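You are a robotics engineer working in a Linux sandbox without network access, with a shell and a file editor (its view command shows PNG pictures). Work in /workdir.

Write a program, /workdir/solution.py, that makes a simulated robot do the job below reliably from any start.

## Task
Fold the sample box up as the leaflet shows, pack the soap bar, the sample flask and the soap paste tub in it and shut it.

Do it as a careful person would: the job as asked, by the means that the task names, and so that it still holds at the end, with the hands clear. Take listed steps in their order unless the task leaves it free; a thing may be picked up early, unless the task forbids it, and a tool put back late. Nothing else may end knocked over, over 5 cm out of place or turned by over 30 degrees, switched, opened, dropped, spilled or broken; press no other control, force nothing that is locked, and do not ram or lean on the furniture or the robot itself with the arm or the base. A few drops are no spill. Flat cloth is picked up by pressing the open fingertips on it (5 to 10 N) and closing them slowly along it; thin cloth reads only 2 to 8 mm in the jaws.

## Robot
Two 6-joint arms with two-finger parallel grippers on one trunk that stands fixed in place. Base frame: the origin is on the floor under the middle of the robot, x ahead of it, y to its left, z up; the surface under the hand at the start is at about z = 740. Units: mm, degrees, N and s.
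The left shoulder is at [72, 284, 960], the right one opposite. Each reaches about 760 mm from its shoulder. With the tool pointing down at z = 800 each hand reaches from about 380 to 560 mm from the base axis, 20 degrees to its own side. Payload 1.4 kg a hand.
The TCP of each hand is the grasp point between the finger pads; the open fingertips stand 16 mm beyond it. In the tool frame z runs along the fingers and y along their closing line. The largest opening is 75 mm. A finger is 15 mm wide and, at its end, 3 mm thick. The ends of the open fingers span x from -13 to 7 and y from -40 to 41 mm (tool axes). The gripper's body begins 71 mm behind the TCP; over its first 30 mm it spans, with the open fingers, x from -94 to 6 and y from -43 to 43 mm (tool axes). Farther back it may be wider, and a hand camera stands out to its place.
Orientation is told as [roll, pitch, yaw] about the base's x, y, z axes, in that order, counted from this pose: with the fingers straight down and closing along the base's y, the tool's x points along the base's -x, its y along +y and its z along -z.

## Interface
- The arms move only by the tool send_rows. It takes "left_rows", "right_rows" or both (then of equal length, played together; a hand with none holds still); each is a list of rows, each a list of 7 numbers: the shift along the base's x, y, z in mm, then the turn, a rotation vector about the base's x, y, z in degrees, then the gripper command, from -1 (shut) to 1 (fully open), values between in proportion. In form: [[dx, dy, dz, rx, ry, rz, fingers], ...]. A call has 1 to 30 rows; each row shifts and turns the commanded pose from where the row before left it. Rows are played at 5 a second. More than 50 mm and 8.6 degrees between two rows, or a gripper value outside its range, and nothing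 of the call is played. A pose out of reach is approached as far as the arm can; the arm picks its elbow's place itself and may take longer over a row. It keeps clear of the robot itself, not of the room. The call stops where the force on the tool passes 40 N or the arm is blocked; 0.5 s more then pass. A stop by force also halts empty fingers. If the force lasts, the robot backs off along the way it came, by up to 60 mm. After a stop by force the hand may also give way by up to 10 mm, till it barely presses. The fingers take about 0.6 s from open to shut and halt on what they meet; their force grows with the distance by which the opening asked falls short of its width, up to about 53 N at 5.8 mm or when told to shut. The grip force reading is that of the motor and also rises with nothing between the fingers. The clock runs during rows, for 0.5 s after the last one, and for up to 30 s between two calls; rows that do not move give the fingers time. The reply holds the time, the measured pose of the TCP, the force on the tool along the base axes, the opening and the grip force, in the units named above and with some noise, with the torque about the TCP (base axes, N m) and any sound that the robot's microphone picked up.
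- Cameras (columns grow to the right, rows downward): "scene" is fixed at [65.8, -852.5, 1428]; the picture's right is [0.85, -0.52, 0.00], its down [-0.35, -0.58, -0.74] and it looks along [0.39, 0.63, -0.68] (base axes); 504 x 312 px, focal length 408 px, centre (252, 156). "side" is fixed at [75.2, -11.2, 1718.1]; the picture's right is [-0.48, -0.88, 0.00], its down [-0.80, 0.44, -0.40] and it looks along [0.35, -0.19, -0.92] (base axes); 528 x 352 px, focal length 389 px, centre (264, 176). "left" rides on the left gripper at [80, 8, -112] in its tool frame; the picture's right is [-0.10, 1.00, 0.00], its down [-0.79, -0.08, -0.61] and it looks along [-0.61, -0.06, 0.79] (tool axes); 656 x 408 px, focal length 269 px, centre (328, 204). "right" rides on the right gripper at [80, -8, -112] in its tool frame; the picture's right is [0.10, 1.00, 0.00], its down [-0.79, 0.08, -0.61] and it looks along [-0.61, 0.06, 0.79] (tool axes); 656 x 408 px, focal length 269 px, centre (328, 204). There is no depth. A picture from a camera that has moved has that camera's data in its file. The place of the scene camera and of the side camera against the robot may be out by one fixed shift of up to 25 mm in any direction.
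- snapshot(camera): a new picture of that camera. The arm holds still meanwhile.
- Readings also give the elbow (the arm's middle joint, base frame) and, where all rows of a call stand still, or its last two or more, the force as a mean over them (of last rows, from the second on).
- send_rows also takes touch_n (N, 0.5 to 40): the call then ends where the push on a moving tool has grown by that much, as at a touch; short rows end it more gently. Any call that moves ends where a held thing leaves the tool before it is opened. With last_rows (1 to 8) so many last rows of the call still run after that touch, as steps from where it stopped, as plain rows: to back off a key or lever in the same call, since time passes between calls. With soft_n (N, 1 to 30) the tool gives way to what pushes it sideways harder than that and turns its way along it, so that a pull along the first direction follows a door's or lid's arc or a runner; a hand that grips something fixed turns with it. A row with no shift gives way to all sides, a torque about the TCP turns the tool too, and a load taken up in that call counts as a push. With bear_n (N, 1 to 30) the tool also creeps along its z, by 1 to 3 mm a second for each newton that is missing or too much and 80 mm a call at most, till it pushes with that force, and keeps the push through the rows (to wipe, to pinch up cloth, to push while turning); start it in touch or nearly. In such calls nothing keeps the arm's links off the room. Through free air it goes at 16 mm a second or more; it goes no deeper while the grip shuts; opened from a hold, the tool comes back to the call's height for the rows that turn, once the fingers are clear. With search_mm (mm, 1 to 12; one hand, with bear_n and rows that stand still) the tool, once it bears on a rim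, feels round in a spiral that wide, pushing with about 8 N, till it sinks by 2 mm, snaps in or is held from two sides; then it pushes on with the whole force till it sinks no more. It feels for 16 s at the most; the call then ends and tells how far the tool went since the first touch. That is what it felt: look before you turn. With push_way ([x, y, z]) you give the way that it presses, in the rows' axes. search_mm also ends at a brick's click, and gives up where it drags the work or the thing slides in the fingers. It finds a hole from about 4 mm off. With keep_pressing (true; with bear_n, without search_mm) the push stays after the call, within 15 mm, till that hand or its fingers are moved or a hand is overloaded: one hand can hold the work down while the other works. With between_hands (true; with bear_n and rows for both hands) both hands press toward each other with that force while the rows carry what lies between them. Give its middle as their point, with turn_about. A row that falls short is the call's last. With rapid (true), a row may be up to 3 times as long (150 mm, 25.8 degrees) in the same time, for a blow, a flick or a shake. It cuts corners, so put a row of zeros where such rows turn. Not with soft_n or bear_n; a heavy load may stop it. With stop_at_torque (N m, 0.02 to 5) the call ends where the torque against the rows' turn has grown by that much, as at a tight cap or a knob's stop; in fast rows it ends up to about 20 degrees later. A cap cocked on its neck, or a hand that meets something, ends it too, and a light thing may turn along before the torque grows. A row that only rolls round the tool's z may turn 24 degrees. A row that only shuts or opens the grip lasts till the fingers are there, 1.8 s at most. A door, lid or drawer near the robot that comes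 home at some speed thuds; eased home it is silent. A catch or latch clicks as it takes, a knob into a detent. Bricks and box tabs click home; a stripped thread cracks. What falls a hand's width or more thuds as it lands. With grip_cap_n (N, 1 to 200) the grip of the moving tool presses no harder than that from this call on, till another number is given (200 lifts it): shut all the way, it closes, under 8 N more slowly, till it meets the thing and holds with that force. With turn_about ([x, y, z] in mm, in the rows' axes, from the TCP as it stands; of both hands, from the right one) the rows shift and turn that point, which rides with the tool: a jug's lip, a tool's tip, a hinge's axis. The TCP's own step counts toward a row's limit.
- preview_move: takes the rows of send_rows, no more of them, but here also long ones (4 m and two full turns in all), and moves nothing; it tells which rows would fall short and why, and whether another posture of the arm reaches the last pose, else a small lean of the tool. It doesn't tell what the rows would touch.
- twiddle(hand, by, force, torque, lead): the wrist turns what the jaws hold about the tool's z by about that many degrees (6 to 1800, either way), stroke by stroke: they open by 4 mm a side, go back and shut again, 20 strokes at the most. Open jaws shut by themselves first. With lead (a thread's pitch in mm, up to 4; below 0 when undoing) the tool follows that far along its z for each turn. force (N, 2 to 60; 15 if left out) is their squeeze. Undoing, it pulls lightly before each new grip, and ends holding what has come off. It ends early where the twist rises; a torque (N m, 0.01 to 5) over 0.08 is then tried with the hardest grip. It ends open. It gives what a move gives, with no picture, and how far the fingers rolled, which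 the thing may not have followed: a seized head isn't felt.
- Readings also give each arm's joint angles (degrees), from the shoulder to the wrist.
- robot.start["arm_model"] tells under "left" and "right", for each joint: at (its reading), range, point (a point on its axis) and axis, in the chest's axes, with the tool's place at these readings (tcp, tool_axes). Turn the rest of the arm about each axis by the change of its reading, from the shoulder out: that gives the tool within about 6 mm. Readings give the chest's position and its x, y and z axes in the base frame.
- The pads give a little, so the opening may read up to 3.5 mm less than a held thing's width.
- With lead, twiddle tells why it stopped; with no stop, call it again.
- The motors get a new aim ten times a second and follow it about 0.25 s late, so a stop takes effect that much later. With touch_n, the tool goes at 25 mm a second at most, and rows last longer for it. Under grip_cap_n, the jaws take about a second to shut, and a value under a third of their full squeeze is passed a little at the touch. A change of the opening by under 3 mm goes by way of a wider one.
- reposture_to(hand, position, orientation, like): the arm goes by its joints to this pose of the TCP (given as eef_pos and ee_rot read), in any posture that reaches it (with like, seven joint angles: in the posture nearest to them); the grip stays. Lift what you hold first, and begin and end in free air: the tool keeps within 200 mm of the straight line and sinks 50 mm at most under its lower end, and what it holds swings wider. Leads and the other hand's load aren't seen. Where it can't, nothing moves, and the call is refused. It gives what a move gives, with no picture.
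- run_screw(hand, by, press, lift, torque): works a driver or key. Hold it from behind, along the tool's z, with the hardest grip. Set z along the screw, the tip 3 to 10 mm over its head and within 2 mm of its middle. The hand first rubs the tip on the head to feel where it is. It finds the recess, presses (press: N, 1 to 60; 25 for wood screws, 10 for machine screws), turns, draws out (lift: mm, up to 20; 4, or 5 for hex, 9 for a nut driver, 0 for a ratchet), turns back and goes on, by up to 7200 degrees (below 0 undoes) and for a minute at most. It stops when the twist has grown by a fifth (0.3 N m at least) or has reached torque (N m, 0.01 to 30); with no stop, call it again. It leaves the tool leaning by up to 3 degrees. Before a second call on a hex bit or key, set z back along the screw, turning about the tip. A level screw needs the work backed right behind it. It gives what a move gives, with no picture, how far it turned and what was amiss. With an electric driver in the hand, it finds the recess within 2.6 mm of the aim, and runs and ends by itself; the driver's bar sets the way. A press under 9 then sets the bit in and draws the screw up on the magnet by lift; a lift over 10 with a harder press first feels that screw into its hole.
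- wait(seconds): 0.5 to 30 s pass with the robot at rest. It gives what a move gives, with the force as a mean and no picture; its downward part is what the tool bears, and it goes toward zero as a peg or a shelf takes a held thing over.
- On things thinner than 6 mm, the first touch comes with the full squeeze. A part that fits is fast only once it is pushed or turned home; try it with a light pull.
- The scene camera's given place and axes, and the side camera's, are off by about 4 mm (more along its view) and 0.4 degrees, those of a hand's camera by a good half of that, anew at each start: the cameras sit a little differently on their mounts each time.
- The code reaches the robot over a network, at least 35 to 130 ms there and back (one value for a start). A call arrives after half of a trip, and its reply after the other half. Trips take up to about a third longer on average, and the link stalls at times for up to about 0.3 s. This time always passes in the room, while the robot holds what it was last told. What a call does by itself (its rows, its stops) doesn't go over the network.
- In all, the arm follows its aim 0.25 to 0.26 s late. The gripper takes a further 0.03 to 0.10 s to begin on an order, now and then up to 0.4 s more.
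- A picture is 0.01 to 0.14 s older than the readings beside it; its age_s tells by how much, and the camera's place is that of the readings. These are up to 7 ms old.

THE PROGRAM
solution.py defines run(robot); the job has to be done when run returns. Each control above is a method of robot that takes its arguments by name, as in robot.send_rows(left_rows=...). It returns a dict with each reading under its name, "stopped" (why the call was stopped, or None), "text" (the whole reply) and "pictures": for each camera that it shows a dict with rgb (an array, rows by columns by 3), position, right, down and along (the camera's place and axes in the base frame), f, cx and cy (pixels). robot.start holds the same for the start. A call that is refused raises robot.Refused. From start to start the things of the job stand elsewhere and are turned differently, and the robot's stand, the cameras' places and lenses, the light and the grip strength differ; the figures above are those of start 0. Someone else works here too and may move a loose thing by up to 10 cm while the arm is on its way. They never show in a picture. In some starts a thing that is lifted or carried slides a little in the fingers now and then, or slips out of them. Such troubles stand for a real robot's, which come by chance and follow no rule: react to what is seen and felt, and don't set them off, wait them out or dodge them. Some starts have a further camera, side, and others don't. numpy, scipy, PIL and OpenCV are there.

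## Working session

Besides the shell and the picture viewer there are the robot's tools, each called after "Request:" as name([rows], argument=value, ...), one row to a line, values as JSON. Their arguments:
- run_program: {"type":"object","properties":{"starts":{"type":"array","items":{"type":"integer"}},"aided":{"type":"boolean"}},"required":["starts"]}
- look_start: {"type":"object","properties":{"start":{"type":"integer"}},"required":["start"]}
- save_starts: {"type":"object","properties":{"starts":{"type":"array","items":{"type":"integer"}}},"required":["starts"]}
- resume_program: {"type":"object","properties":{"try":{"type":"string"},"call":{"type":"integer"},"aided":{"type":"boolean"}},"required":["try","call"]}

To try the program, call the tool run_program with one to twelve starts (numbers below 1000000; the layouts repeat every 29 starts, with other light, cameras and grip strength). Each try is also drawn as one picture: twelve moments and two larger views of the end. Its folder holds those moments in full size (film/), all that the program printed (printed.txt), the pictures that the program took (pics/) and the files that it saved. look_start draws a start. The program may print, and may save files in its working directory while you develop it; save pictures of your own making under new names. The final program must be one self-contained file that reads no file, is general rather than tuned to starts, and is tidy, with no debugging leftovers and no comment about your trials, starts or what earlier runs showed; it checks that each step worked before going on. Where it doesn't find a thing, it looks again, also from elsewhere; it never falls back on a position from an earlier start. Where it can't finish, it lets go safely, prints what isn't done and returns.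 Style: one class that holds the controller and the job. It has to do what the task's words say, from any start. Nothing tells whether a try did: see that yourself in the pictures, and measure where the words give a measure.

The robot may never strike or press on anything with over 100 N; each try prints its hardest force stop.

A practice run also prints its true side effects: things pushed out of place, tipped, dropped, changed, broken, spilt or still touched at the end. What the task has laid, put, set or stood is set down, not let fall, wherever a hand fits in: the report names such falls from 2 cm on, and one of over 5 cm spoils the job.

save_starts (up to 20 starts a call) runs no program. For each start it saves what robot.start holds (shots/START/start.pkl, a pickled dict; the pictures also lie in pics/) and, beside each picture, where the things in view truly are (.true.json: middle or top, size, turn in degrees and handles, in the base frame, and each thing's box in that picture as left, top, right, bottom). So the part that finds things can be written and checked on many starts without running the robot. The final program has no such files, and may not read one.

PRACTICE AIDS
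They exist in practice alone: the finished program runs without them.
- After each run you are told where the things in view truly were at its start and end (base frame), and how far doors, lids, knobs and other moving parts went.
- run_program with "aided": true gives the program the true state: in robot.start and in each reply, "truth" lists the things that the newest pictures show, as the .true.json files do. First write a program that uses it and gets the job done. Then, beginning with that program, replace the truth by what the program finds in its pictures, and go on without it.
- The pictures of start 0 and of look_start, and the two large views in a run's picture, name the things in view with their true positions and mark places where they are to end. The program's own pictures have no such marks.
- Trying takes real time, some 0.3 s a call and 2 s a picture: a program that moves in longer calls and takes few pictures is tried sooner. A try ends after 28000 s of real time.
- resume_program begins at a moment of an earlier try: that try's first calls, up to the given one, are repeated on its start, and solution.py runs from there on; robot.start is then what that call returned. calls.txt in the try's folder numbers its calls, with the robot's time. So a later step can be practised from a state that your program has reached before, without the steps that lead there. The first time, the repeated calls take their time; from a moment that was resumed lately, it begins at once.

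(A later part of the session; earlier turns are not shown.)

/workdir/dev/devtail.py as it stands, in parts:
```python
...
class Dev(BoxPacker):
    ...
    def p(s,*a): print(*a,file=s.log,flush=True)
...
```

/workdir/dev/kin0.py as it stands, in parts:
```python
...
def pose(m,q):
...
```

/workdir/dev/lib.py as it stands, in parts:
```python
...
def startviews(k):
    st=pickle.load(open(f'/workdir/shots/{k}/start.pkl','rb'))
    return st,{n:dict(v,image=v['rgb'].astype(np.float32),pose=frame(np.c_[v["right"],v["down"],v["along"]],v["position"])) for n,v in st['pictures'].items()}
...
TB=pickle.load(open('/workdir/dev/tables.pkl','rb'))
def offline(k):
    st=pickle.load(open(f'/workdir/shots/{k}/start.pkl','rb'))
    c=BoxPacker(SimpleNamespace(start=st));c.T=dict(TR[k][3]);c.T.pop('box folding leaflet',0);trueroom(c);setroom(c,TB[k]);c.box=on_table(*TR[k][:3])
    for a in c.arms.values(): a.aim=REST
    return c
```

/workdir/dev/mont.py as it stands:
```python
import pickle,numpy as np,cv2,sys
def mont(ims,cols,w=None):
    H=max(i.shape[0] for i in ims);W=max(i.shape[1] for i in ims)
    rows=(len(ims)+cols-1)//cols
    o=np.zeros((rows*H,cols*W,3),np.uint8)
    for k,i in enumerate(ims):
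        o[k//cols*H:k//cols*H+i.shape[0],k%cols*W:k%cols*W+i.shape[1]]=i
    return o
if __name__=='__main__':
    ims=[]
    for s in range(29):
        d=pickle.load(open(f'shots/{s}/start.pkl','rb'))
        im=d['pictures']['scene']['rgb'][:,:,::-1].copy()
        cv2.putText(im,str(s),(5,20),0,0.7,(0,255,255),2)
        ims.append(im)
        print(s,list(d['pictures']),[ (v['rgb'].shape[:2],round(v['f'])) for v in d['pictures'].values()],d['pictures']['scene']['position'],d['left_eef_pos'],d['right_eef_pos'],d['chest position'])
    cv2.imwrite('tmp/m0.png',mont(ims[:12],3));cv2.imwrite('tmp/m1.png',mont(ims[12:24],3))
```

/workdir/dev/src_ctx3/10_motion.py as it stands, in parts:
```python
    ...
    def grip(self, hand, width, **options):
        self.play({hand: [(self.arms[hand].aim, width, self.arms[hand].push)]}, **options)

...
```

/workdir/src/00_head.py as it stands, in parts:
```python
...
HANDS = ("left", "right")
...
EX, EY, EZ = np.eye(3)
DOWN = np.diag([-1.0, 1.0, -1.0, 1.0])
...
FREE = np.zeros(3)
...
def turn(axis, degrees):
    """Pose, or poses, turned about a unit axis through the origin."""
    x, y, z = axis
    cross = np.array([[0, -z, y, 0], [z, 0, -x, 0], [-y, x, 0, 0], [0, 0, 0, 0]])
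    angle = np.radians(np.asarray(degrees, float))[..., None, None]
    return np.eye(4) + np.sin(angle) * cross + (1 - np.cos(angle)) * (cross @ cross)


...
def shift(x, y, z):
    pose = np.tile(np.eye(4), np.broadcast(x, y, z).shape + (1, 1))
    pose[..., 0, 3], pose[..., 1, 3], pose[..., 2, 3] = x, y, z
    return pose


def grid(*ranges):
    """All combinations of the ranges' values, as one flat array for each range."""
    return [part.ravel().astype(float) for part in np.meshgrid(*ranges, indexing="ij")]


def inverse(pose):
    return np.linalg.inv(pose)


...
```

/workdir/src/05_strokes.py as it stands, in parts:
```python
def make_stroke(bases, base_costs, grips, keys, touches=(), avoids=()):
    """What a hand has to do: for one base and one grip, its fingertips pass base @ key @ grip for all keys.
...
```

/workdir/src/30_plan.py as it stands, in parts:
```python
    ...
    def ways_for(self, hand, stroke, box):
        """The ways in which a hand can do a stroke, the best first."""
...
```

```bash
cd /workdir; cat src/10_motion.py src/30_plan.py src/45_front.py dev/h4.py
```

```text
    def __init__(self, robot):
        self.robot = robot
        self.reading = robot.start
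        self.box = None
        self.sightings = []
        self.angles = dict.fromkeys(PANELS, 0.0)
        self.room = []
        self.items = {}
        self.whites = {}
        self.arms = {}
        for hand in HANDS:
            side = SIGN[hand]
            right = unit((-0.0975 * side, 0.9952, 0))
            down = unit(np.cross((-0.6091, -0.0597 * side, 0.7908), right))
            q = self.read_joints(hand)
            self.arms[hand] = SimpleNamespace(
                sent=self.read_pose(hand), aim=q, width=self.reading[hand + "_width"], way=np.zeros(6),
                trim=np.zeros(6), push=np.zeros(4), last=q, play=np.zeros(6), error=np.zeros(22), stand=np.eye(4),
                mount=frame(np.c_[right, down, np.cross(right, down)], (79.6, 7.8 * side, -112.1 - TIP)))

    # ---- the arms

    def read_pose(self, hand):
        rotation = Rotation.from_euler("xyz", self.reading[hand + "_ee_rot"], degrees=True).as_matrix()
        return frame(rotation, self.reading[hand + "_eef_pos"]) @ DOWN

    def read_joints(self, hand):
        return joints_for(hand, self.read_pose(hand) @ shift(0, 0, TIP))

    @staticmethod
    def error_terms(hand, q, play):
        """How an arm's zero errors, give under weight and play enter its true joint angles."""
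        load = weight_torque(hand, q) - (0, 9, 5, 0, 0, 0)
        return np.c_[np.eye(6), np.diag(load)[:, 1:5], -np.diag(play)]

    def true_joints(self, hand):
        arm, q = self.arms[hand], self.read_joints(hand)
        return q + self.error_terms(hand, q, arm.play) @ arm.error[:16]

    def tip(self, hand):
        """Where the fingertips truly are."""
        return self.pose_at(hand, self.true_joints(hand))

    def aim(self, hand):
        """Where the fingertips were last sent."""
        return self.pose_at(hand, self.arms[hand].aim)

    def pose_at(self, hand, q):
        return self.arms[hand].stand @ forward(hand, q)

    def joints(self, hand, pose):
        return joints_for(hand, inverse(self.arms[hand].stand) @ pose)

    def row(self, hand, q, width, push):
        """The row that brings the true joints to q, leading each joint by its friction."""
        arm = self.arms[hand]
        arm.way = np.clip(arm.way + (q - arm.aim) / 0.2, -1, 1)
        arm.trim = arm.trim * np.exp(-np.abs(q - arm.aim) / 3)
        arm.aim, arm.width, arm.push = q, width, push
        weight = weight_torque(hand, q)
        lead = lead_for(hand, q, push[:3], push[3])[0] + (FRICTION + LOAD_FRICTION * weight) * arm.way - SAG * weight + arm.trim
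        motor = q - self.error_terms(hand, q - arm.error[:6], arm.way) @ arm.error[:16] + lead
        motor = np.clip(motor, JOINT_RANGE[:, 0] + (1, 1, 18, 1, 1, 1), JOINT_RANGE[:, 1] - 1)
        pose = forward(hand, motor) @ shift(0, 0, -TIP)
        step = gap(arm.sent, pose)
        step /= max(1, np.linalg.norm(step[:3]) / 49.5, np.linalg.norm(step[3:]) / 8.5)
        arm.sent = nudge(arm.sent, step)
        return [*map(float, step), float(np.clip(width / 37.5 - 1, -1, 1))]

    def play(self, tracks, **options):
        """Plays lists of (joints, opening), one entry a row, for one hand or both together."""
        count = max(map(len, tracks.values()))
        for first in range(0, count, 30):
            rows = {hand + "_rows": [self.row(hand, *track[min(i, len(track) - 1)])
                                     for i in range(first, min(first + 30, count))]
                    for hand, track in tracks.items()}
            self.note(self.robot.send_rows(**rows, **options))
            if self.reading["stopped"] or "hand out of reach" in self.reading["text"]:
                self.recover(tracks)
                return False
        return True

    def recover(self, halted):
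        """Gives both arms a known command again after a stop; a hand that held still presses on as before."""
        for hand, arm in self.arms.items():
            arm.sent = self.read_pose(hand)
            try:
                self.note(self.robot.reposture_to(hand=hand, position=list(self.reading[hand + "_eef_pos"]),
                                                  orientation=list(self.reading[hand + "_ee_rot"])))
            except self.robot.Refused:
                pass
        for hand, arm in self.arms.items():
            push, arm.push = arm.push, np.zeros(4)
            arm.aim, arm.way = self.true_joints(hand), np.zeros(6)
            if hand not in halted and push[:3].any():
                self.move(hand, push=push[:3])

    def note(self, reading):
        self.reading = reading
        for hand, arm in self.arms.items():
            q = self.read_joints(hand)
            moved = np.abs(q - arm.last) > 0.15
            arm.play = np.clip(arm.play + moved * (q - arm.last) / 0.2, -1, 1)
            arm.last = np.where(moved, q, arm.last)

    def track(self, hand, poses, width=None, speed=60, push=(0, 0, 0), at=0):
        """Rows along straight lines through fingertip poses, at a speed in mm a second.

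        The push (N, at a place along the closing line) builds up evenly on the way.
        """
        arm = self.arms[hand]
        width, push = arm.width if width is None else width, np.r_[push, at]
        poses = [self.aim(hand), *poses]
        steps = [gap(a, b) for a, b in zip(poses, poses[1:])]
        times = np.cumsum([0] + [max(np.linalg.norm(s[:3]) * 5 / speed, np.linalg.norm(s[3:]) / min(6, speed / 8), 1e-3)
                                 for s in steps])
        count = np.ceil(max(times[-1], np.linalg.norm((push - arm.push)[:3]) / 4))
        rows = []
        for part in np.arange(1, count + 1) / count:
            i = min(np.searchsorted(times, part * times[-1]) - 1, len(steps) - 1)
            pose = nudge(poses[i], steps[i] * (part * times[-1] - times[i]) / (times[i + 1] - times[i]))
            rows.append((self.joints(hand, pose), width, arm.push + part * (push - arm.push)))
        return rows

    def move(self, hand, *poses, width=None, speed=60, push=(0, 0, 0), at=0, **options):
        return self.play({hand: self.track(hand, poses or [self.aim(hand)], width, speed, push, at)}, **options)

    def swing(self, hand, stops, width):
        """Takes an arm through sets of joint angles by turning all joints evenly."""
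        arm, rows = self.arms[hand], []
        for start, end in zip([arm.aim, *stops], stops):
            fine = forward(hand, np.linspace(start, end, 6))
            steps = np.array([gap(a, b) for a, b in zip(fine, fine[1:])])
            count = 5 * max(np.linalg.norm(steps[:, :3], axis=1).max() / 32, np.linalg.norm(steps[:, 3:], axis=1).max() / 7.5)
            rows += [*np.linspace(start, end, int(count) + 2)[1:], end]
        self.play({hand: [(q, width, np.zeros(4)) for q in rows]})

    def grip(self, hand, width, **options):
        self.play({hand: [(self.arms[hand].aim, width, self.arms[hand].push)]}, **options)

    def settle(self, hand, within=1.0, tries=3):
        """Trims the command, in free air, till the fingertips rest on their aim."""
        arm = self.arms[hand]
        for _ in range(tries):
            if np.linalg.norm(gap(self.tip(hand), self.aim(hand))[:3]) < within:
                break
            miss = arm.aim - self.true_joints(hand)
            back = miss * np.sign(arm.way) < -0.1
            arm.trim = np.where(back, -0.15 * np.sign(miss), np.clip(arm.trim + 0.8 * miss, -3, 3))
            arm.way = np.where(np.abs(miss) > 0.1, np.sign(miss), arm.way)
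            self.play({hand: [(arm.aim, arm.width, arm.push)] * 2})

    # ---- planning

    def crease(self, name):
        """A crease's frame in the box, as the panels now stand."""
        return folded(self.angles)[PANELS[name][0]] @ flat_crease(name)

    def loose_blocks(self, box, but=()):
        """The raised panels and the samples, as blocks."""
        poses, blocks = folded(self.angles), []
        for name, (_, _, _, half, width) in PANELS.items():
            pose = poses[name] @ flat_crease(name)
            if name not in but and max(pose[2, 3], carry(pose, width * EY)[2]) > 12:
                blocks.append((box @ pose, (-half, 0, -CARD / 2), (half, width, CARD / 2)))
        return blocks + [(item.pose, -item.size / 2, item.size / 2) for name, item in self.items.items() if name not in but]

    def room_left(self, balls, blocks):
        """Room between an arm and the robot's body, the furniture and some more blocks."""
        return np.minimum(clearance(balls, BODY + self.room + blocks), (balls[0][..., 2] - balls[1]).min(-1) - TABLE)

    def ways_for(self, hand, stroke, box):
        """The ways in which a hand can do a stroke, the best first."""
        poses = box @ stroke.bases[:, None, None] @ stroke.keys @ stroke.grips[:, None]
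        q = self.joints(hand, poses)
        free = leeway(q).min(-1) * (np.abs(np.diff(q, axis=-2)).max((-1, -2), initial=0) < 110)
        base, grip = np.nonzero(free > 5)
        if not len(base):
            return []
        q, poses = q[base, grip], poses[base, grip]
        pushing = np.any(stroke.pushes, 1)
        lead, share = lead_for(hand, q[:, pushing], carry(box @ stroke.bases[base] * (1, 1, 1, 0), stroke.pushes[pushing]))
        every = np.concatenate([q, q[:, pushing] + lead], 1)
        free = np.minimum(free[base, grip], leeway(every).min(-1) + 3)
        centres, radii = arm_balls(hand, every, np.r_[stroke.widths, stroke.widths[pushing]])
        inside = (inverse(self.table) @ poses)[..., 0, 3] - MAT[:, 0].min() - stroke.widths / 2 - 6
        blocks = self.loose_blocks(box, stroke.touches) + [(box, *corners) for corners in stroke.avoids]
        room = np.min([self.room_left((centres[:, :len(pushing)], radii), blocks).min(-1),
                       clearance((centres, radii), BODY).min(-1) + 4,
                       inside.min(-1, where=stroke.pushes[:, 2] < -9, initial=99)], 0)
        cost = (stroke.base_costs[base] + stroke.grip_costs[grip] + 4 * (1 - share).sum(-1)
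                + 3 * np.clip(1 - free / 15, 0, 1) ** 2 + 3 * np.clip(1 - room / 20, 0, 1) ** 2)
        return [SimpleNamespace(hand=hand, base=stroke.bases[base[i]], grip=stroke.grips[grip[i]], cost=cost[i], q=q[i],
                                balls=(centres[i].reshape(-1, 3), np.tile(radii, every.shape[1])))
                for i in np.argsort(cost) if room[i] > 4 and free[i] > 5]

    def plan(self, stroke, box, hold=None):
        """The best way to do a stroke; with spots, also the way for the other hand to hold the box down on one."""
        best = None
        for hand in HANDS:
            ways = self.ways_for(hand, stroke, box)[:25]
            if ways and hold:
                holds = self.ways_for(OTHER[hand], hold, box)
                holds = holds[:40] + holds[40::len(holds) // 80 + 1]
                ways = [self.with_hold(way, holds) for way in ways[:5] + ways[5::4]] if holds else []
            best = min(filter(None, ways + [best]), key=lambda way: way.cost, default=None)
        return best

    @staticmethod
    def with_hold(way, holds):
        apart = ball_distance((np.array([hold.balls[0] for hold in holds]), holds[0].balls[1]), way.balls)
        cost = [hold.cost for hold in holds] + 5 * np.clip(1 - apart / 70, 0, 1) ** 2 + 99 * (apart < 30)
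        way.hold, way.cost = holds[cost.argmin()], way.cost + cost.min()
        return way if cost.min() < 99 else None

    def card_points(self):
        """Points along the edges of all panels as they now stand, in the box."""
        poses = folded(self.angles)
        x, y = grid((-1, -0.5, 0, 0.5, 1), (0.5, 1))
        return np.concatenate([carry(poses[name] @ flat_crease(name), np.c_[x * half, y * width, 0 * x])
                               for name, (_, _, _, half, width) in PANELS.items()])

    def box_room(self, boxes):
        """Room between the box at each of some poses and the things round it, or the table's edge."""
        points = self.card_points()
        blocks = BODY[1:2] + self.room + self.loose_blocks(self.box, PANELS)
        support = carry(inverse(self.table) @ boxes, [(0, 0, 0), (0, 120, 0)])[..., 0] - MAT[:, 0].min() - (80, 40)
        return np.minimum(clearance((carry(boxes, points), 0), blocks), support.min(-1))

    def box_places(self):
        """Poses to which the box can be slid, the nearest first."""
        x, y, yaw = grid(range(-365, -150, 25), range(-315, 250, 35), range(-60, 61, 12))
        boxes = self.table @ shift(x, y, 0) @ turn(EZ, yaw)
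        boxes, room = boxes[self.box_room(boxes) > 4], self.box_room(self.box)
        steps = [gap(self.box, box) for box in boxes]
        for i in np.argsort([np.linalg.norm(step * (1, 1, 1, 2.5, 2.5, 2.5)) for step in steps]):
            if self.box_room(np.array([nudge(self.box, part * steps[i]) for part in (0.2, 0.4, 0.6, 0.8)])).min() > min(0, room - 2):
                yield boxes[i]

    def travel(self, hand, goal, width=None):
        """Takes an arm to joint angles on a way round all that is known to be there."""
        arm, other = self.arms[hand], self.arms[OTHER[hand]]
        width = arm.width if width is None else width
        blocks = self.loose_blocks(self.box) if self.box is not None else []
        others = arm_balls(OTHER[hand], other.aim, other.width)

        def room(q):
            centres, radii = arm_balls(hand, q, max(width, arm.width))
            tips = carry(forward(hand, q), np.outer((1, -1), max(width, arm.width) / 2 * EY))
            balls = np.concatenate([centres, tips], -2), np.r_[radii, 8, 8]
            return np.minimum(self.room_left(balls, blocks), ball_distance(balls, others) - 10)

        def length(starts, ends):
            q = np.linspace(*np.broadcast_arrays(starts, ends), 16)
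            spare = np.min([room(end) - 3 + np.abs(q - end).max(-1) / 3 for end in (arm.aim, goal)], 0)
            lack = np.maximum(np.minimum(spare, 22) - room(q), 0).max(0)
            return np.linalg.norm((q[-1] - q[0]) * (1, 1, 1, 0.6, 0.6, 0.4), axis=-1) + 100 * lack

        stops = [goal]
        if length(arm.aim, goal) > np.linalg.norm(goal - arm.aim) + 1:
            part, up, back = grid((0, 0.3, 0.7, 1), (40, 100, 170, 240), (0, 0.5))
            between = arm.aim + np.outer(part, goal - arm.aim)
            nodes = joints_for(hand, shift(0, 0, up) @ forward(hand, between + np.outer(back, (0, 1, 1, 1, 1, 0)) * (REST - between)))
            nodes = np.clip(nodes, JOINT_RANGE[:, 0] + (5, 5, 35, 5, 5, 5), JOINT_RANGE[:, 1] - 5)
            first, last = length(arm.aim, nodes), length(nodes, goal)
            a, b = np.array(grid(np.argsort(first)[:12], np.argsort(last)[:12]), int)
            best = np.argmin(first[a] + length(nodes[a], nodes[b]) + last[b])
            stops = [nodes[a[best]], nodes[b[best]], goal]
        self.swing(hand, stops, width)

    @staticmethod
    def raise_key(angle, short=0):
        """A key with a fingertip under the inner wall, pushing the front wall up to an angle."""
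        edge = carry(turn(EX, angle) @ shift(0, 49.1, 0) @ turn(EX, np.interp(angle, (0, 10), (30, 40))), (0, 52.6, -4.5))
        tip = edge - carry(turn(EX, max(72, angle + 40)), 16 * EY) + short * EY
        tip[2] = max(tip[2], 3)
        push = carry(turn(EX, max(55, angle + 15)), np.interp(angle, (-1, 12, 40), (0, 4.5, 3.4)) * EZ)
        width = np.interp(angle, (25, 75), (0, 58))
        return shift(*tip) @ turn(EX, -35) @ shift(0, width / 2, 0), width, push

    @staticmethod
    def roll_key(angle):
        """A key with the inner fingertip rolling the inner wall over while the other comes to back the front wall."""
        tilt, width, inward, down = (np.interp(angle, (40, 55, 75, 100, 130), values) for values in (
            (35, 35, 35, 30, 18), (58, 58, 56, 48, 36), (3.5, 3.5, 3, 3, 2), (1, 5, 7, 9, 11)))
        tip = carry(shift(0, 0, 49.1) @ turn(EX, angle), (0, 2.5, 36)) + 1.5 * EY
        return shift(*tip) @ turn(EX, -tilt) @ shift(0, width / 2, 0), width, (0, -inward, -down)

    def roll_stroke(self):
        keys = [self.raise_key(-1, 18), self.raise_key(15), self.raise_key(60), self.roll_key(50), self.roll_key(95),
                (shift(0, -3.4, 15), 26, -15 * EZ)]
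        return make_stroke(*self.along("front wall"), jaw_grips(range(-20, 21, 10)), keys, FRONT)

    def roll_front(self, way):
        start = self.raise_key(-1, 18)[0]
        self.come_to(way, shift(0, 10, 35) @ start, 0)
        self.go(way, start, speed=40)
        self.settle(way.hand, 2)
        self.go(way, self.raise_key(-1)[0], speed=25)
        for chunk in np.array_split(np.arange(0, 90, 2), 6):
            self.follow(way, [self.raise_key(angle) for angle in chunk])
        self.mark("up")
        for chunk in np.array_split(np.arange(40, 131, 3), 8):
            self.follow(way, [self.roll_key(angle) for angle in chunk])
        self.look(way.hand)
        self.mark("over")
        self.follow(way, [(shift(0, y, 20) @ turn(EX, tilt), 0, (0, 0, -10)) for y, tilt in np.linspace((-11, -15), (-3.4, 0), 5)], grip_cap_n=30)
        self.grip(way.hand, 0)
        self.grip(way.hand, 0, grip_cap_n=200)
        self.note(self.robot.wait(seconds=5))
        self.look(way.hand)
        self.mark("rolled")
        self.go(way, self.reached(way))
        self.grip(way.hand, 14)
        self.grip(way.hand, 22)
        self.grip(way.hand, 30)
        self.look(way.hand)

def run(robot):
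    c=Dev(robot,STATE);way=c.w
    c.go(way,shift(0,-3,4));c.grip(way.hand,15,grip_cap_n=200)
    c.go(way,shift(0,-3,30),speed=20);c.grip(way.hand,0)
    for a in (0,6,12,18,24): c.go(way,shift(0,-3,38)@turn(EX,a)@shift(0,0,-8),push=-8*EZ)
    c.mark('slid')
    c.grip(way.hand,30,grip_cap_n=200)
    c.go(way,shift(0,-3.4,75));upd(c,way.hand)
```

```bash
cd /workdir; cat src/03_vision.py src/20_calib.py; cat dev/build.py dev/dry.py dev/lib.py dev/k
```

```text
def greenness(image):
    shade = np.log(image + 4)
    return shade[..., 1] - (shade[..., 0] + shade[..., 2]) / 2


def is_mat(image):
    red, green, blue = np.moveaxis(image, -1, 0)
    return (greenness(image) > 0.115) & (green > 1.04 * red) & (green > blue) & (green > 35)


def is_card(image):
    return (np.abs(greenness(image)) < 0.08) & (image.min(-1) > 95) & (image.max(-1) < 1.5 * image.min(-1))


def plan_view(views, test):
    """Map of the table's plane, in cells round the robot, of how often the views pass a colour test there."""
    cells = np.moveaxis(np.mgrid[-MAP:MAP + 1, -MAP:MAP + 1], 0, -1) * CELL
    points = np.dstack([cells, np.full(cells.shape[:2], TABLE)])
    return np.sum([sample(test(cv2.GaussianBlur(view["image"], (0, 0), 1)).astype(np.float32),
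                          project(view, view["pose"], points), 0) for view in views], 0)


def stencil(corners, yaw):
    """Signed distance (mm, above zero inside) from a turned polygon, in the cells of a plan view."""
    reach = int(np.linalg.norm(corners, axis=1).max() / CELL) + 8
    mask = np.zeros((2 * reach + 1,) * 2, np.uint8)
    spots = (corners @ turn(EZ, yaw)[:2, :2].T / CELL + reach)[:, ::-1]
    cv2.fillPoly(mask, [np.int32(spots * 16)], 1, shift=4)
    return (cv2.distanceTransform(mask, cv2.DIST_L2, 3) - cv2.distanceTransform(1 - mask, cv2.DIST_L2, 3)) * CELL


def best_place(score, yaws):
    """The place (x, y, yaw) where a score map, made for each yaw, is highest."""
    peaks = [(cv2.minMaxLoc(score(yaw)), yaw) for yaw in yaws]
    (_, _, _, (column, line)), yaw = max(peaks, key=lambda peak: peak[0][1])
    return np.array([(line - MAP) * CELL, (column - MAP) * CELL, yaw], float)


def correlate(plan, kernel):
    return cv2.filter2D(plan.astype(np.float32), -1, kernel.astype(np.float32), borderType=cv2.BORDER_CONSTANT)


def find_table(views):
    """Place of the mat, given as that of the leaflet which stands on it."""
    mat = np.minimum(plan_view(views, is_mat), 1)

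    def score(yaw):
        depth = stencil(MAT, yaw)
        return correlate(mat, (depth > 0) * (1 + np.clip(1.2 - depth / 30, 0, 1)))

    return best_place(score, best_place(score, range(-120, 121, 4))[2] + np.arange(-3, 3.1))


def find_blank(views, table):
    """Rough place of the flat blank."""
    mat, card = plan_view(views, is_mat), plan_view(views, is_card)
    half = OUTLINE[~np.isnan(OUTLINE[:, 0])]
    x, y = grid(*[np.arange(-MAP, MAP + 1) * CELL] * 2)
    free = block_distance(np.c_[x, y, x * 0 + TABLE], (table, (-460, -400, -1), (-180, 400, 1))).reshape(mat.shape) < 0

    def score(yaw):
        depth = stencil(np.r_[half, half[::-1] * (-1, 1)], yaw)
        rim = np.clip(1.2 - np.abs(depth) / 30, 0, 1)
        return free * (correlate(mat, np.where(depth > 0, -1, rim)) + correlate(card, np.where(depth > 0, 0.1 + rim, -rim) / 2))

    return best_place(score, best_place(score, range(-180, 180, 6))[2] + np.arange(-4, 4.1))


    # ---- the cameras

    def look(self, camera):
        """A new picture, with the camera's pose as well as it is known."""
        view = dict(self.robot.snapshot(camera=camera)["pictures"][camera])
        if camera in HANDS:
            view["pose"] = self.tip(camera) @ self.arms[camera].mount
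        else:
            view["pose"] = frame(np.c_[view["right"], view["down"], view["along"]], view["position"])
        image = view["rgb"].astype(np.float32)
        if camera not in self.whites and self.box is not None:
            x, y = grid(range(-80, 81, 10), range(-120, 121, 10))
            colours = sample(image, project(view, view["pose"], carry(self.box, np.c_[x, y, 0 * x])), 0)
            self.whites[camera] = np.median(colours[colours[:, 0] >= np.percentile(colours[:, 0], 70)], 0)
        white = self.whites.get(camera, np.median(image[image.min(2) >= np.percentile(image.min(2), 80)], 0))
        view["image"] = image * (170 / np.maximum(white, 60))
        return view

    def find_mount(self, hand, views):
        """Finds how a camera sits on its hand from the silhouettes of the open fingers."""
        shade = np.log(np.max([view["rgb"].max(2) for view in views], 0).astype(np.float32) + 5)
        ends = [(a * (1, side, 1), b * (1, side, 1), side) for side in (1, -1) for a, b in zip(FINGER, FINGER[1:])]
        points = np.array([a + (b - a) * t - TIP * EZ for a, b, _ in ends for t in np.linspace(0.2, 0.8, 6)])
        ways = np.repeat([unit(b - a) * side for a, b, side in ends], 6, 0)
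        mount = self.arms[hand].mount

        def pixels(step, where=points):
            return project(views[0], nudge(mount, step), where)

        normals = unit(pixels(np.zeros(6), points + ways) - pixels(np.zeros(6)))[:, ::-1] * (-1, 1)
        trials = np.c_[np.mgrid[-8:9, -7:8, -8:9].reshape(3, -1).T, np.zeros((17 * 15 * 17, 3))]
        spots = project(views[0], mount, points - trials[:, None, :3])
        contrast = sample(shade, spots + 2 * normals, 0) - sample(shade, spots - 2 * normals, 0)
        step = trials[np.clip(contrast, -0.4, 0.4).sum(1).argmax()]
        across = np.arange(-3, 3.1, 0.5)
        for _ in range(3):
            values = np.exp(sample(shade, pixels(step)[:, None] + across[:, None] * normals[:, None], 0))
            rise = np.clip(np.diff(values), 1e-3, None) ** 2
            found = pixels(step) + normals * (rise @ (across[1:] - 0.25) / rise.sum(1))[:, None]
            trust = np.clip((values[:, -1] / values[:, 0] - 1.2) * 2, 0, 1)
            step = least_squares(lambda s: np.r_[trust * ((pixels(s) - found) * normals).sum(1), s / (3, 3, 3, .1, .1, .1)],
                                 step, loss="soft_l1", f_scale=0.5).x
        self.arms[hand].mount = nudge(mount, step)

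    @staticmethod
    def card_edges(view):
        """Pixels where pale card borders on the green mat, with normals toward the mat."""
        image = cv2.GaussianBlur(view["image"], (0, 0), 0.7)
        red = image[..., 0]
        slope = np.dstack([cv2.Sobel(red, -1, 1, 0), cv2.Sobel(red, -1, 0, 1)]) / 8
        steep = np.linalg.norm(slope, axis=2)
        rows, columns = np.nonzero(steep > 4)
        pixels, normals = np.c_[columns, rows][:32000].astype(float), -unit(slope[rows, columns])[:32000]
        before, here, after = sample(steep, pixels + np.array([-1, 0, 1])[:, None, None] * normals)
        inner, outer = sample(image, pixels + np.array([-3.5, 4.5])[:, None, None] * normals)
        keep = ((here >= before) & (here > after) & (inner[:, 0] > 1.35 * outer[:, 0]) & (inner.max(1) < 1.3 * inner.min(1))
                & (outer[:, 1] * inner[:, 0] > 1.17 * outer[:, 0] * inner[:, 1])
                & (outer[:, 1] * inner[:, 2] > 1.05 * outer[:, 2] * inner[:, 1]))
        peak = 0.5 * (before - after)[keep] / (before - 2 * here + after)[keep]
        return pixels[keep] + peak[:, None] * normals[keep], normals[keep]

    def fit_blank(self, view, guess, reach):
        """A camera's pose against the flat blank, searched within a reach (mm) of the guess.

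        Gives the pose, its information matrix and the length of the outline that was seen.
        """
        pixels, normals = self.card_edges(view)
        if len(pixels) < 60:
            return guess, np.zeros((6, 6)), 0
        pixels, normals = pixels[::len(pixels) // 900 + 1], normals[::len(pixels) // 900 + 1]
        points, outward = outline_points(1.5)
        tree = cKDTree(np.c_[points[:, :2], 25 * outward[:, :2]])

        def laid(camera):
            spots = unproject(view, camera, pixels, CARD)[:, :2]
            along = unproject(view, camera, pixels + normals[:, ::-1] * (1, -1), CARD)[:, :2] - spots
            return spots, unit(along)[:, ::-1] * (1, -1)

        def refine(camera, gates):
            for gate in gates:
                spots, ways = laid(camera)
                nearest = tree.query(np.c_[spots, 25 * ways])[1]
                close = ((np.linalg.norm(spots - points[nearest, :2], axis=1) < gate)
                         & ((ways * outward[nearest, :2]).sum(1) > 0.9))
                if close.sum() < 30:
                    return camera, np.zeros((6, 6)), 0
                edge, out = points[nearest[close]], outward[nearest[close]]
                edge[:, 2] -= 0.8 * CARD * (((camera[:3, 3] - edge) * out).sum(1) > 0)
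                across = unit(project(view, camera, edge + np.cross(EZ, out)) - project(view, camera, edge))[:, ::-1] * (1, -1)

                def misfit(step):
                    moved = nudge(camera, step)
                    return np.r_[((project(view, moved, edge) - pixels[close]) * across).sum(1),
                                 gap(guess, moved) * gate / (60, 60, 60, 15, 15, 15)]

                result = least_squares(misfit, np.zeros(6), loss="cauchy", f_scale=gate / 3, max_nfev=8)
                camera = nudge(camera, result.x)
            seen = 6 * len(np.unique(nearest[close][np.abs(result.fun[:-6]) < 1] // 4))
            return camera, result.jac[:-6].T @ result.jac[:-6] * 300 / close.sum(), seen

        spots, ways = (part[::4] for part in laid(guess))
        centre = np.r_[np.median(spots, 0), 0]
        offsets = np.mgrid[-reach:reach + 1:6, -reach:reach + 1:6].reshape(2, -1).T
        starts = []
        for yaw in np.arange(-(reach // 18), reach // 18 + 1) * 3:
            spin = shift(*centre) @ turn(EZ, yaw) @ shift(*-centre)
            trial = spots @ spin[:2, :2].T + spin[:2, 3] + offsets[:, None]
            facing = np.broadcast_to(25 * ways @ spin[:2, :2].T, trial.shape)
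            cost = np.minimum(tree.query(np.dstack([trial, facing]), distance_upper_bound=16)[0], 16).mean(1)
            starts.append((cost.min(), shift(*offsets[cost.argmin()], 0) @ spin @ guess))
        starts = [guess] + [pose for _, pose in sorted(starts, key=lambda start: start[0])[:3]]
        return max((refine(pose, (22, 14, 9, 5, 3, 2)) for pose in starts), key=lambda fit: fit[2])

    def sight_blank(self, hand, view, reach):
        """Adds a hand camera's sight of the flat blank to the calibration."""
        arm, q = self.arms[hand], self.read_joints(hand)
        camera, information, seen = self.fit_blank(view, inverse(self.box) @ self.tip(hand) @ arm.mount, reach)
        if seen < 250:
            return False
        spread = np.linalg.inv(information + 1e-6 * np.eye(6)) + np.diag([0.7, 0.7, 0.7, 0.15, 0.15, 0.15]) ** 2
        self.sightings.append(SimpleNamespace(
            hand=hand, q=q, terms=self.error_terms(hand, q, arm.play), camera=camera, place=self.place,
            read=forward(hand, q)[:3, 3],
            weight=np.linalg.cholesky(np.linalg.inv(spread)).T))
        self.calibrate()
        return True

    def calibrate(self):
        """Fits both arms' errors (joints, then stand) and the blank's places to all sightings."""
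        usual = np.r_[np.zeros(6), 0.1, 0.1, 0.5, 0.5, 0.2, 0.13, 0.04, 0.04, 0.12, 0.08, np.zeros(6)]
        scatter = np.r_[0.6, 1.5, 1.5, 3, 2, 2, 0.1, 0.15, 0.3, 0.3, np.full(6, 0.05), 15, 15, 10, 0.5, 0.7, 0.5]
        middle = np.array([350.0, 0, 800])

        def stand(error):
            return nudge(shift(*middle), error[16:]) @ shift(*-middle)

        def misfit(x):
            errors, places = dict(zip(HANDS, x[:44].reshape(2, 22))), x[44:].reshape(-1, 3)
            parts = [(errors[hand] - usual) / scatter for hand in HANDS]
            for s in self.sightings:
                tip = stand(errors[s.hand]) @ forward(s.hand, s.q + s.terms @ errors[s.hand][:16])
                camera = inverse(on_table(*places[s.place])) @ tip @ self.arms[s.hand].mount
                parts += [s.weight @ gap(s.camera, camera), (tip[:3, 3] - s.read) / 15]
            return np.concatenate([*parts, (x[44:] - np.ravel(self.places)) / 100])

        start = np.concatenate([self.arms[hand].error for hand in HANDS] + list(self.places))
        self.fit = least_squares(misfit, start, loss="soft_l1", f_scale=2, max_nfev=10, x_scale="jac")
        x = self.fit.x
        for hand, error in zip(HANDS, x[:44].reshape(2, 22)):
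            arm, before = self.arms[hand], self.true_joints(hand)
            arm.error, arm.stand = error, stand(error)
            arm.aim = arm.aim + self.true_joints(hand) - before
        self.places = list(x[44:].reshape(-1, 3))
        self.box = on_table(*self.places[self.place])

    def survey(self):
        """Finds the table and the blank, and calibrates both arms and the fixed camera on the blank."""
        self.room = furniture(on_table(*find_table([self.look("scene")])), 35)
        for hand in HANDS:
            self.travel(hand, REST, 75)
        scene = self.look("scene")
        self.table = on_table(*find_table([scene]))
        self.room = furniture(self.table, 35)
        rough = find_blank([scene], self.table)
        self.places, self.place, self.box = [rough], 0, on_table(*rough)
        views = []
        for hand in HANDS:
            ways = self.ways_for(hand, view_stroke((0, -10, 0), (220, 280)), self.box)
            ways, used = [way for way in ways if way.cost < ways[0].cost + 1.6], []
            way = max(ways, key=lambda way: way.grip[2, 3] - 40 * way.cost)
            for _ in range(6):
                self.travel(hand, way.q[0])
                view = self.look(hand)
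                if not used:
                    self.find_mount(hand, [view, self.robot.start["pictures"][hand]])
                if self.sight_blank(hand, view, 18 if any(s.hand == hand for s in self.sightings) else 54):
                    views.append(view)
                used.append(way.q[0])
                way = max(ways, key=lambda way: np.linalg.norm((way.q - used) * (1, 1, 1, 1, 1.5, 0.7), axis=1).min())
            self.travel(hand, REST)
        for view, sighting in zip(views, self.sightings):
            view["pose"] = self.box @ sighting.camera
        self.scene_shift = shift(*(self.places[0] - rough)[:2], 0)
        scene["pose"] = self.scene_shift @ scene["pose"]
        self.table = on_table(*find_table(views + [scene]))
        self.room = furniture(self.table, 10)

import sys,glob,base64,zlib,pickle
src=''.join(open(f).read() for f in sorted(glob.glob('/workdir/src/[0-8]*.py')))
if len(sys.argv)>1:
    src+=open('/workdir/dev/devtail.py').read()
    st=None
    if len(sys.argv)>2:
        d=pickle.load(open(f'/workdir/runs/{sys.argv[2]}/state_{sys.argv[3]}.pkl','rb'));d['reading'].pop('pictures',None)
        print('resume call',d['calls']);st=base64.b64encode(zlib.compress(pickle.dumps(d)))
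    src+='\nimport base64,zlib\nSTATE=%s\n'%('zlib.decompress(base64.b64decode(%r))'%st if st else None)
    src+=open(f'/workdir/dev/{sys.argv[1]}.py').read()
else: src+=open('/workdir/src/90_run.py').read()
open('/workdir/solution.py','w').write(src)
compile(src,'solution.py','exec')
# kinematic stub: python3 dev/dry.py [start]  (runs solution.py in tmp/dry)
import sys,os,pickle,copy,numpy as np,time,traceback
from scipy.spatial.transform import Rotation as Ro
k=int(sys.argv[1]) if len(sys.argv)>1 else 4
os.makedirs('/workdir/tmp/dry',exist_ok=True);os.chdir('/workdir/tmp/dry')
G={'DRY':True};exec(compile(open('/workdir/solution.py').read(),'/workdir/solution.py','exec'),G)
class R:
    Refused=RuntimeError
    def __init__(s):
        s.start=pickle.load(open(f'/workdir/shots/{k}/start.pkl','rb'));s.start['truth']=list(pickle.load(open('/workdir/dev/true.pkl','rb'))[k][3].values())
        s.r=dict(s.start,stopped=None,text='')
        if G.get('STATE'):
            st=pickle.loads(G['STATE']);s.r.update(st['reading']);s.r['truth']=list(st['T'].values())
            for h,a in st['arms'].items(): s.r[h+'_eef_pos']=a.sent[:3,3];s.r[h+'_ee_rot']=Ro.from_matrix((a.sent@G['DOWN'])[:3,:3]).as_euler('xyz',degrees=True)
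    def send_rows(s,**o):
        for h in('left','right'):
            for r in o.get(h+'_rows',[]):
                s.r[h+'_eef_pos']=np.add(s.r[h+'_eef_pos'],r[:3]);s.r[h+'_width']=(r[6]+1)*37.5
                s.r[h+'_ee_rot']=(Ro.from_rotvec(r[3:6],degrees=True)*Ro.from_euler('xyz',s.r[h+'_ee_rot'],degrees=True)).as_euler('xyz',degrees=True)
        return dict(s.r)
    def snapshot(s,**o): return dict(s.r)
    wait=snapshot
t=time.time()
try: G['run'](R());print('dry ok %.0fs'%(time.time()-t))
except Exception: print(''.join(traceback.format_exc().splitlines(True)[-9:]));open('/workdir/solution.py','w').write('syntax error')
import sys,pickle,glob,time,os;sys.path.insert(0,'/workdir/dev')
exec(compile(''.join(open(f).read() for f in sorted(glob.glob('/workdir/src/[0-8]*.py'))),'src','exec'))
open('/workdir/src','r') if 0 else None
from mont import mont
np.set_printoptions(precision=1, suppress=True, linewidth=200)
TR=pickle.load(open('/workdir/dev/true.pkl','rb'))
def startviews(k):
    st=pickle.load(open(f'/workdir/shots/{k}/start.pkl','rb'))
    return st,{n:dict(v,image=v['rgb'].astype(np.float32),pose=frame(np.c_[v["right"],v["down"],v["along"]],v["position"])) for n,v in st['pictures'].items()}
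exec(open('/workdir/dev/devtail.py').read())
TB=pickle.load(open('/workdir/dev/tables.pkl','rb'))
def offline(k):
    st=pickle.load(open(f'/workdir/shots/{k}/start.pkl','rb'))
    c=BoxPacker(SimpleNamespace(start=st));c.T=dict(TR[k][3]);c.T.pop('box folding leaflet',0);trueroom(c);setroom(c,TB[k]);c.box=on_table(*TR[k][:3])
    for a in c.arms.values(): a.aim=REST
    return c
#!/bin/bash
d=$(ls -dt /workdir/runs/* | head -1); if [ $# = 0 ] && [ "$d" = "$(cat /workdir/tmp/lastk 2>/dev/null)" ]; then echo "no new run"; exit; fi; echo $d > /workdir/tmp/lastk
/workdir/dev/l "$@" | grep -E "[a-z]=|^=|stop|MARK|!!|click|thud|sound" | sed -E 's/ (bw|lid|flap|Lw|Rw|fw|wt|iw)=-?[01]\b//g'
```

```bash
cd /workdir; cat > dev/s6.py <<'E'
exec(open('/workdir/dev/lib.py').read())
def sample_grips(round_):
    roll,pitch,yaw=grid((-12,0,12),range(-50,51,10),(0,180))
    g=shift(0,0,11+0.55*np.abs(roll))@turn(EX,roll)@turn(EY,pitch)@turn(EZ,yaw)@DOWN@shift(0,0,7)
    return g,(pitch/40)**2+(roll/10)**2
for k in range(29):
    c=offline(k);o=[]
    for n,it in c.items.items():
        yaws=np.arange(0,180,15) if 'tub' in n else np.array([0])
        b=inverse(c.box)@it.pose@shift(0,0,-it.size[2]/2)@turn(EZ,yaws)
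        s=make_stroke(b,yaws*0,sample_grips(0),[(shift(0,0,40),72,FREE),(np.eye(4),72,FREE)],(n,))
        r=[]
        for h in HANDS:
            w=c.ways_for(h,s,c.box);r.append('%s%.1f'%(h[0],w[0].cost) if w else '-')
        o.append(n[-4:]+' '+'/'.join(r)+' '+str((inverse(c.table)@it.pose)[:2,3].round().astype(int)))
    print(k,int(TB[k][2]),*o,sep='  ')
print([(n,i.size) for n,i in c.items.items()])
E
python3 dev/s6.py
```

```text
0  0   bar -/r2.1 [ -44 -248]  lask -/r0.0 [-372 -367]   tub -/r0.1 [-127 -414]
1  46   bar l0.8/r1.0 [-202 -325]  lask l3.3/r0.0 [-345 -400]   tub l2.4/- [ -65 -281]
2  90   bar l0.1/- [-378 -317]  lask l0.0/- [-164 -303]   tub l1.0/- [-330 -439]
3  0   bar l0.3/r0.0 [-277 -282]  lask l1.0/r0.0 [-357 -387]   tub -/r0.1 [-177 -390]
4  0   bar -/r0.0 [-348 -356]  lask -/r2.1 [ -95 -276]   tub -/r0.4 [-151 -390]
5  0   bar -/r0.1 [-203 -309]  lask -/r0.0 [-360 -423]   tub -/r1.0 [ -90 -417]
6  46   bar -/r1.5 [-352 -401]  lask l4.1/- [-207 -296]   tub -/r4.4 [-201 -413]
7  46   bar -/r0.2 [-326 -362]  lask -/r1.7 [-197 -393]   tub l1.7/r0.6 [-229 -292]
8  44   bar l1.4/r0.0 [-337 -276]  lask l0.8/r0.9 [-198 -318]   tub -/- [ -18 -275]
9  45   bar l3.5/r0.2 [-356 -381]  lask -/- [-139 -284]   tub -/r3.9 [-219 -475]
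10  0   bar l0.1/r0.0 [-307 -320]  lask -/r0.1 [-116 -341]   tub l1.0/r0.0 [-250 -444]
11  46   bar -/r3.4 [-313 -432]  lask -/- [-122 -324]   tub l1.0/r0.1 [-375 -304]
12  90   bar l0.2/- [-374 -326]  lask l2.3/- [ -59 -268]   tub l0.0/- [-242 -320]
13  46   bar l3.0/r1.0 [-188 -275]  lask -/r0.0 [-348 -368]   tub -/r3.0 [-232 -447]
14  45   bar -/r1.5 [-206 -323]  lask -/- [ -76 -328]   tub l3.1/r0.2 [-325 -372]
15  46   bar l0.6/r0.0 [-368 -300]  lask -/r1.5 [-347 -459]   tub l1.0/r3.2 [-161 -341]
16  45   bar l3.5/r3.0 [-110 -300]  lask -/r1.3 [-271 -474]   tub l3.1/r0.6 [-219 -366]
17  2   bar l0.2/r0.0 [-342 -293]  lask -/r0.6 [-102 -336]   tub l0.7/r0.0 [-236 -299]
18  44   bar l3.0/r0.1 [-345 -311]  lask -/r1.1 [-283 -434]   tub l4.1/r1.4 [-214 -317]
19  45   bar l1.0/r0.2 [-383 -267]  lask -/- [-161 -315]   tub l1.0/r1.0 [-269 -248]
20  46   bar -/r0.6 [-383 -398]  lask l4.5/- [-167 -335]   tub l3.2/r1.0 [-281 -354]
21  45   bar -/r0.1 [-345 -323]  lask -/r1.3 [-289 -444]   tub l1.8/r1.0 [-237 -286]
22  44   bar l2.3/r0.1 [-362 -351]  lask -/r0.2 [-347 -450]   tub l0.7/r0.3 [-238 -348]
23  90   bar l0.6/- [-344 -382]  lask l0.7/- [-239 -426]   tub l0.4/- [ -93 -355]
24  45   bar -/r0.0 [-398 -394]  lask -/r0.0 [-398 -272]   tub l3.0/r1.9 [-143 -319]
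25  48   bar l1.0/r1.5 [-276 -286]  lask -/r0.6 [-320 -397]   tub -/- [   4 -259]
26  90   bar l0.3/- [-361 -335]  lask l0.1/- [-255 -321]   tub l0.2/- [-152 -334]
27  90   bar l2.6/- [-372 -419]  lask l1.4/- [-331 -310]   tub l1.0/- [-231 -400]
28  45   bar l1.9/r1.4 [-243 -339]  lask -/r2.4 [-322 -469]   tub l0.3/r0.0 [-441 -311]
[('soap bar', array([78., 50., 22.])), ('sample flask', array([100.,  42.,  21.])), ('soap paste tub', array([55., 55., 21.]))]
```

```bash
cd /workdir; cat > dev/s6.py <<'E'
exec(open('/workdir/dev/lib.py').read())
def sample_grips(size):
    yaws=range(0,180,15) if size[0]==size[1] else (-30,-15,0,15,30)
    e=(size[0]-size[1])/2.5
    x,yaw,roll,pitch,flip=grid(np.unique((-e,0,e)),yaws,(-10,0,10),range(-60,61,10),(0,180))
    g=shift(x,0,11+0.55*np.abs(roll))@turn(EZ,yaw)@turn(EX,roll)@turn(EY,pitch)@turn(EZ,flip)@DOWN@shift(0,0,7)
    return g,(pitch/50)**2+(roll/10)**2+(x/20)**2+(yaw/20)**2*(e>0)
for k in (1,6,8,9,11,13,14,16,19,20,25,27,28):
    c=offline(k);o=[]
    for n,it in c.items.items():
        b=inverse(c.box)@it.pose@shift(0,0,-it.size[2]/2)
        s=make_stroke([b],[0],sample_grips(it.size),[(shift(0,0,40),72,FREE),(np.eye(4),72,FREE)],(n,))
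        r=[]
        for h in HANDS:
            w=c.ways_for(h,s,c.box);r.append('%s%.1f(%d)'%(h[0],w[0].cost,np.degrees(np.arccos(-w[0].grip[2,2]))) if w else '-')
        o.append(n[-4:]+' '+'/'.join(r)+' '+str((inverse(c.table)@it.pose)[:2,3].round().astype(int)))
    print(k,int(TB[k][2]),*o,sep='  ')
E
python3 dev/s6.py
```

```text
1  46   bar l0.6(29)/r0.6(40) [-202 -325]  lask l2.6(50)/r0.0(0) [-345 -400]   tub l2.0(31)/- [ -65 -281]
6  46   bar -/r1.0(14) [-352 -401]  lask l3.2(50)/- [-207 -296]   tub -/r3.7(50) [-201 -413]
8  44   bar l0.8(19)/r0.0(0) [-337 -276]  lask l0.6(29)/r0.6(40) [-198 -318]   tub -/- [ -18 -275]
9  45   bar l2.7(50)/r0.2(19) [-356 -381]  lask l5.0(50)/r3.9(50) [-139 -284]   tub -/r3.2(50) [-219 -475]
11  46   bar -/r2.4(41) [-313 -432]  lask l4.0(50)/- [-122 -324]   tub l0.6(40)/r0.0(10) [-375 -304]
13  46   bar l2.1(40)/r0.7(40) [-188 -275]  lask -/r0.0(0) [-348 -368]   tub -/r2.5(41) [-232 -447]
14  45   bar l4.9(50)/r1.0(40) [-206 -323]  lask l3.9(50)/- [ -76 -328]   tub l2.5(50)/r0.2(19) [-325 -372]
16  45   bar l2.3(41)/r2.4(50) [-110 -300]  lask -/r1.0(40) [-271 -474]   tub l2.5(50)/r0.4(29) [-219 -366]
19  45   bar l0.7(40)/r0.2(19) [-383 -267]  lask l5.4(50)/- [-161 -315]   tub l0.6(40)/r0.6(40) [-269 -248]
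20  46   bar -/r0.4(29) [-383 -398]  lask l3.9(50)/- [-167 -335]   tub l2.6(50)/r0.6(40) [-281 -354]
25  48   bar l0.6(40)/r1.0(14) [-276 -286]  lask -/r0.4(29) [-320 -397]   tub -/- [   4 -259]
27  90   bar l1.8(40)/- [-372 -419]  lask l0.8(10)/- [-331 -310]   tub l0.6(40)/- [-231 -400]
28  45   bar l1.2(40)/r1.0(40) [-243 -339]  lask -/r1.2(40) [-322 -469]   tub l0.2(19)/r0.0(0) [-441 -311]
```

```bash
cd /workdir; cat > tmp/a.py <<'E'
exec(open('/workdir/dev/lib.py').read())
ims=[]
for k in (8,25):
    c=offline(k);p=c.items['soap paste tub'].pose[:3,3];print(p,[np.hypot(p[0]-60,p[1]-300*s) for s in (1,-1)],TB[k])
    st,v=startviews(k);ims+=[cv2.resize(v[n]['rgb'],(756,468)) for n in ('scene','side' if 'side' in v else 'right')]
cv2.imwrite('tmp/m.png',np.vstack([np.hstack(ims[:2]),np.hstack(ims[2:])])[...,::-1])
E
python3 tmp/a.py
```

```text
[659. 131. 750.] [np.float64(622.384125761575), np.float64(737.9444423532167)] [480.5 341.2  44. ]
[706. 205. 750.] [np.float64(652.9479305427042), np.float64(819.9640236010358)] [510.8 375.2  48. ]
```

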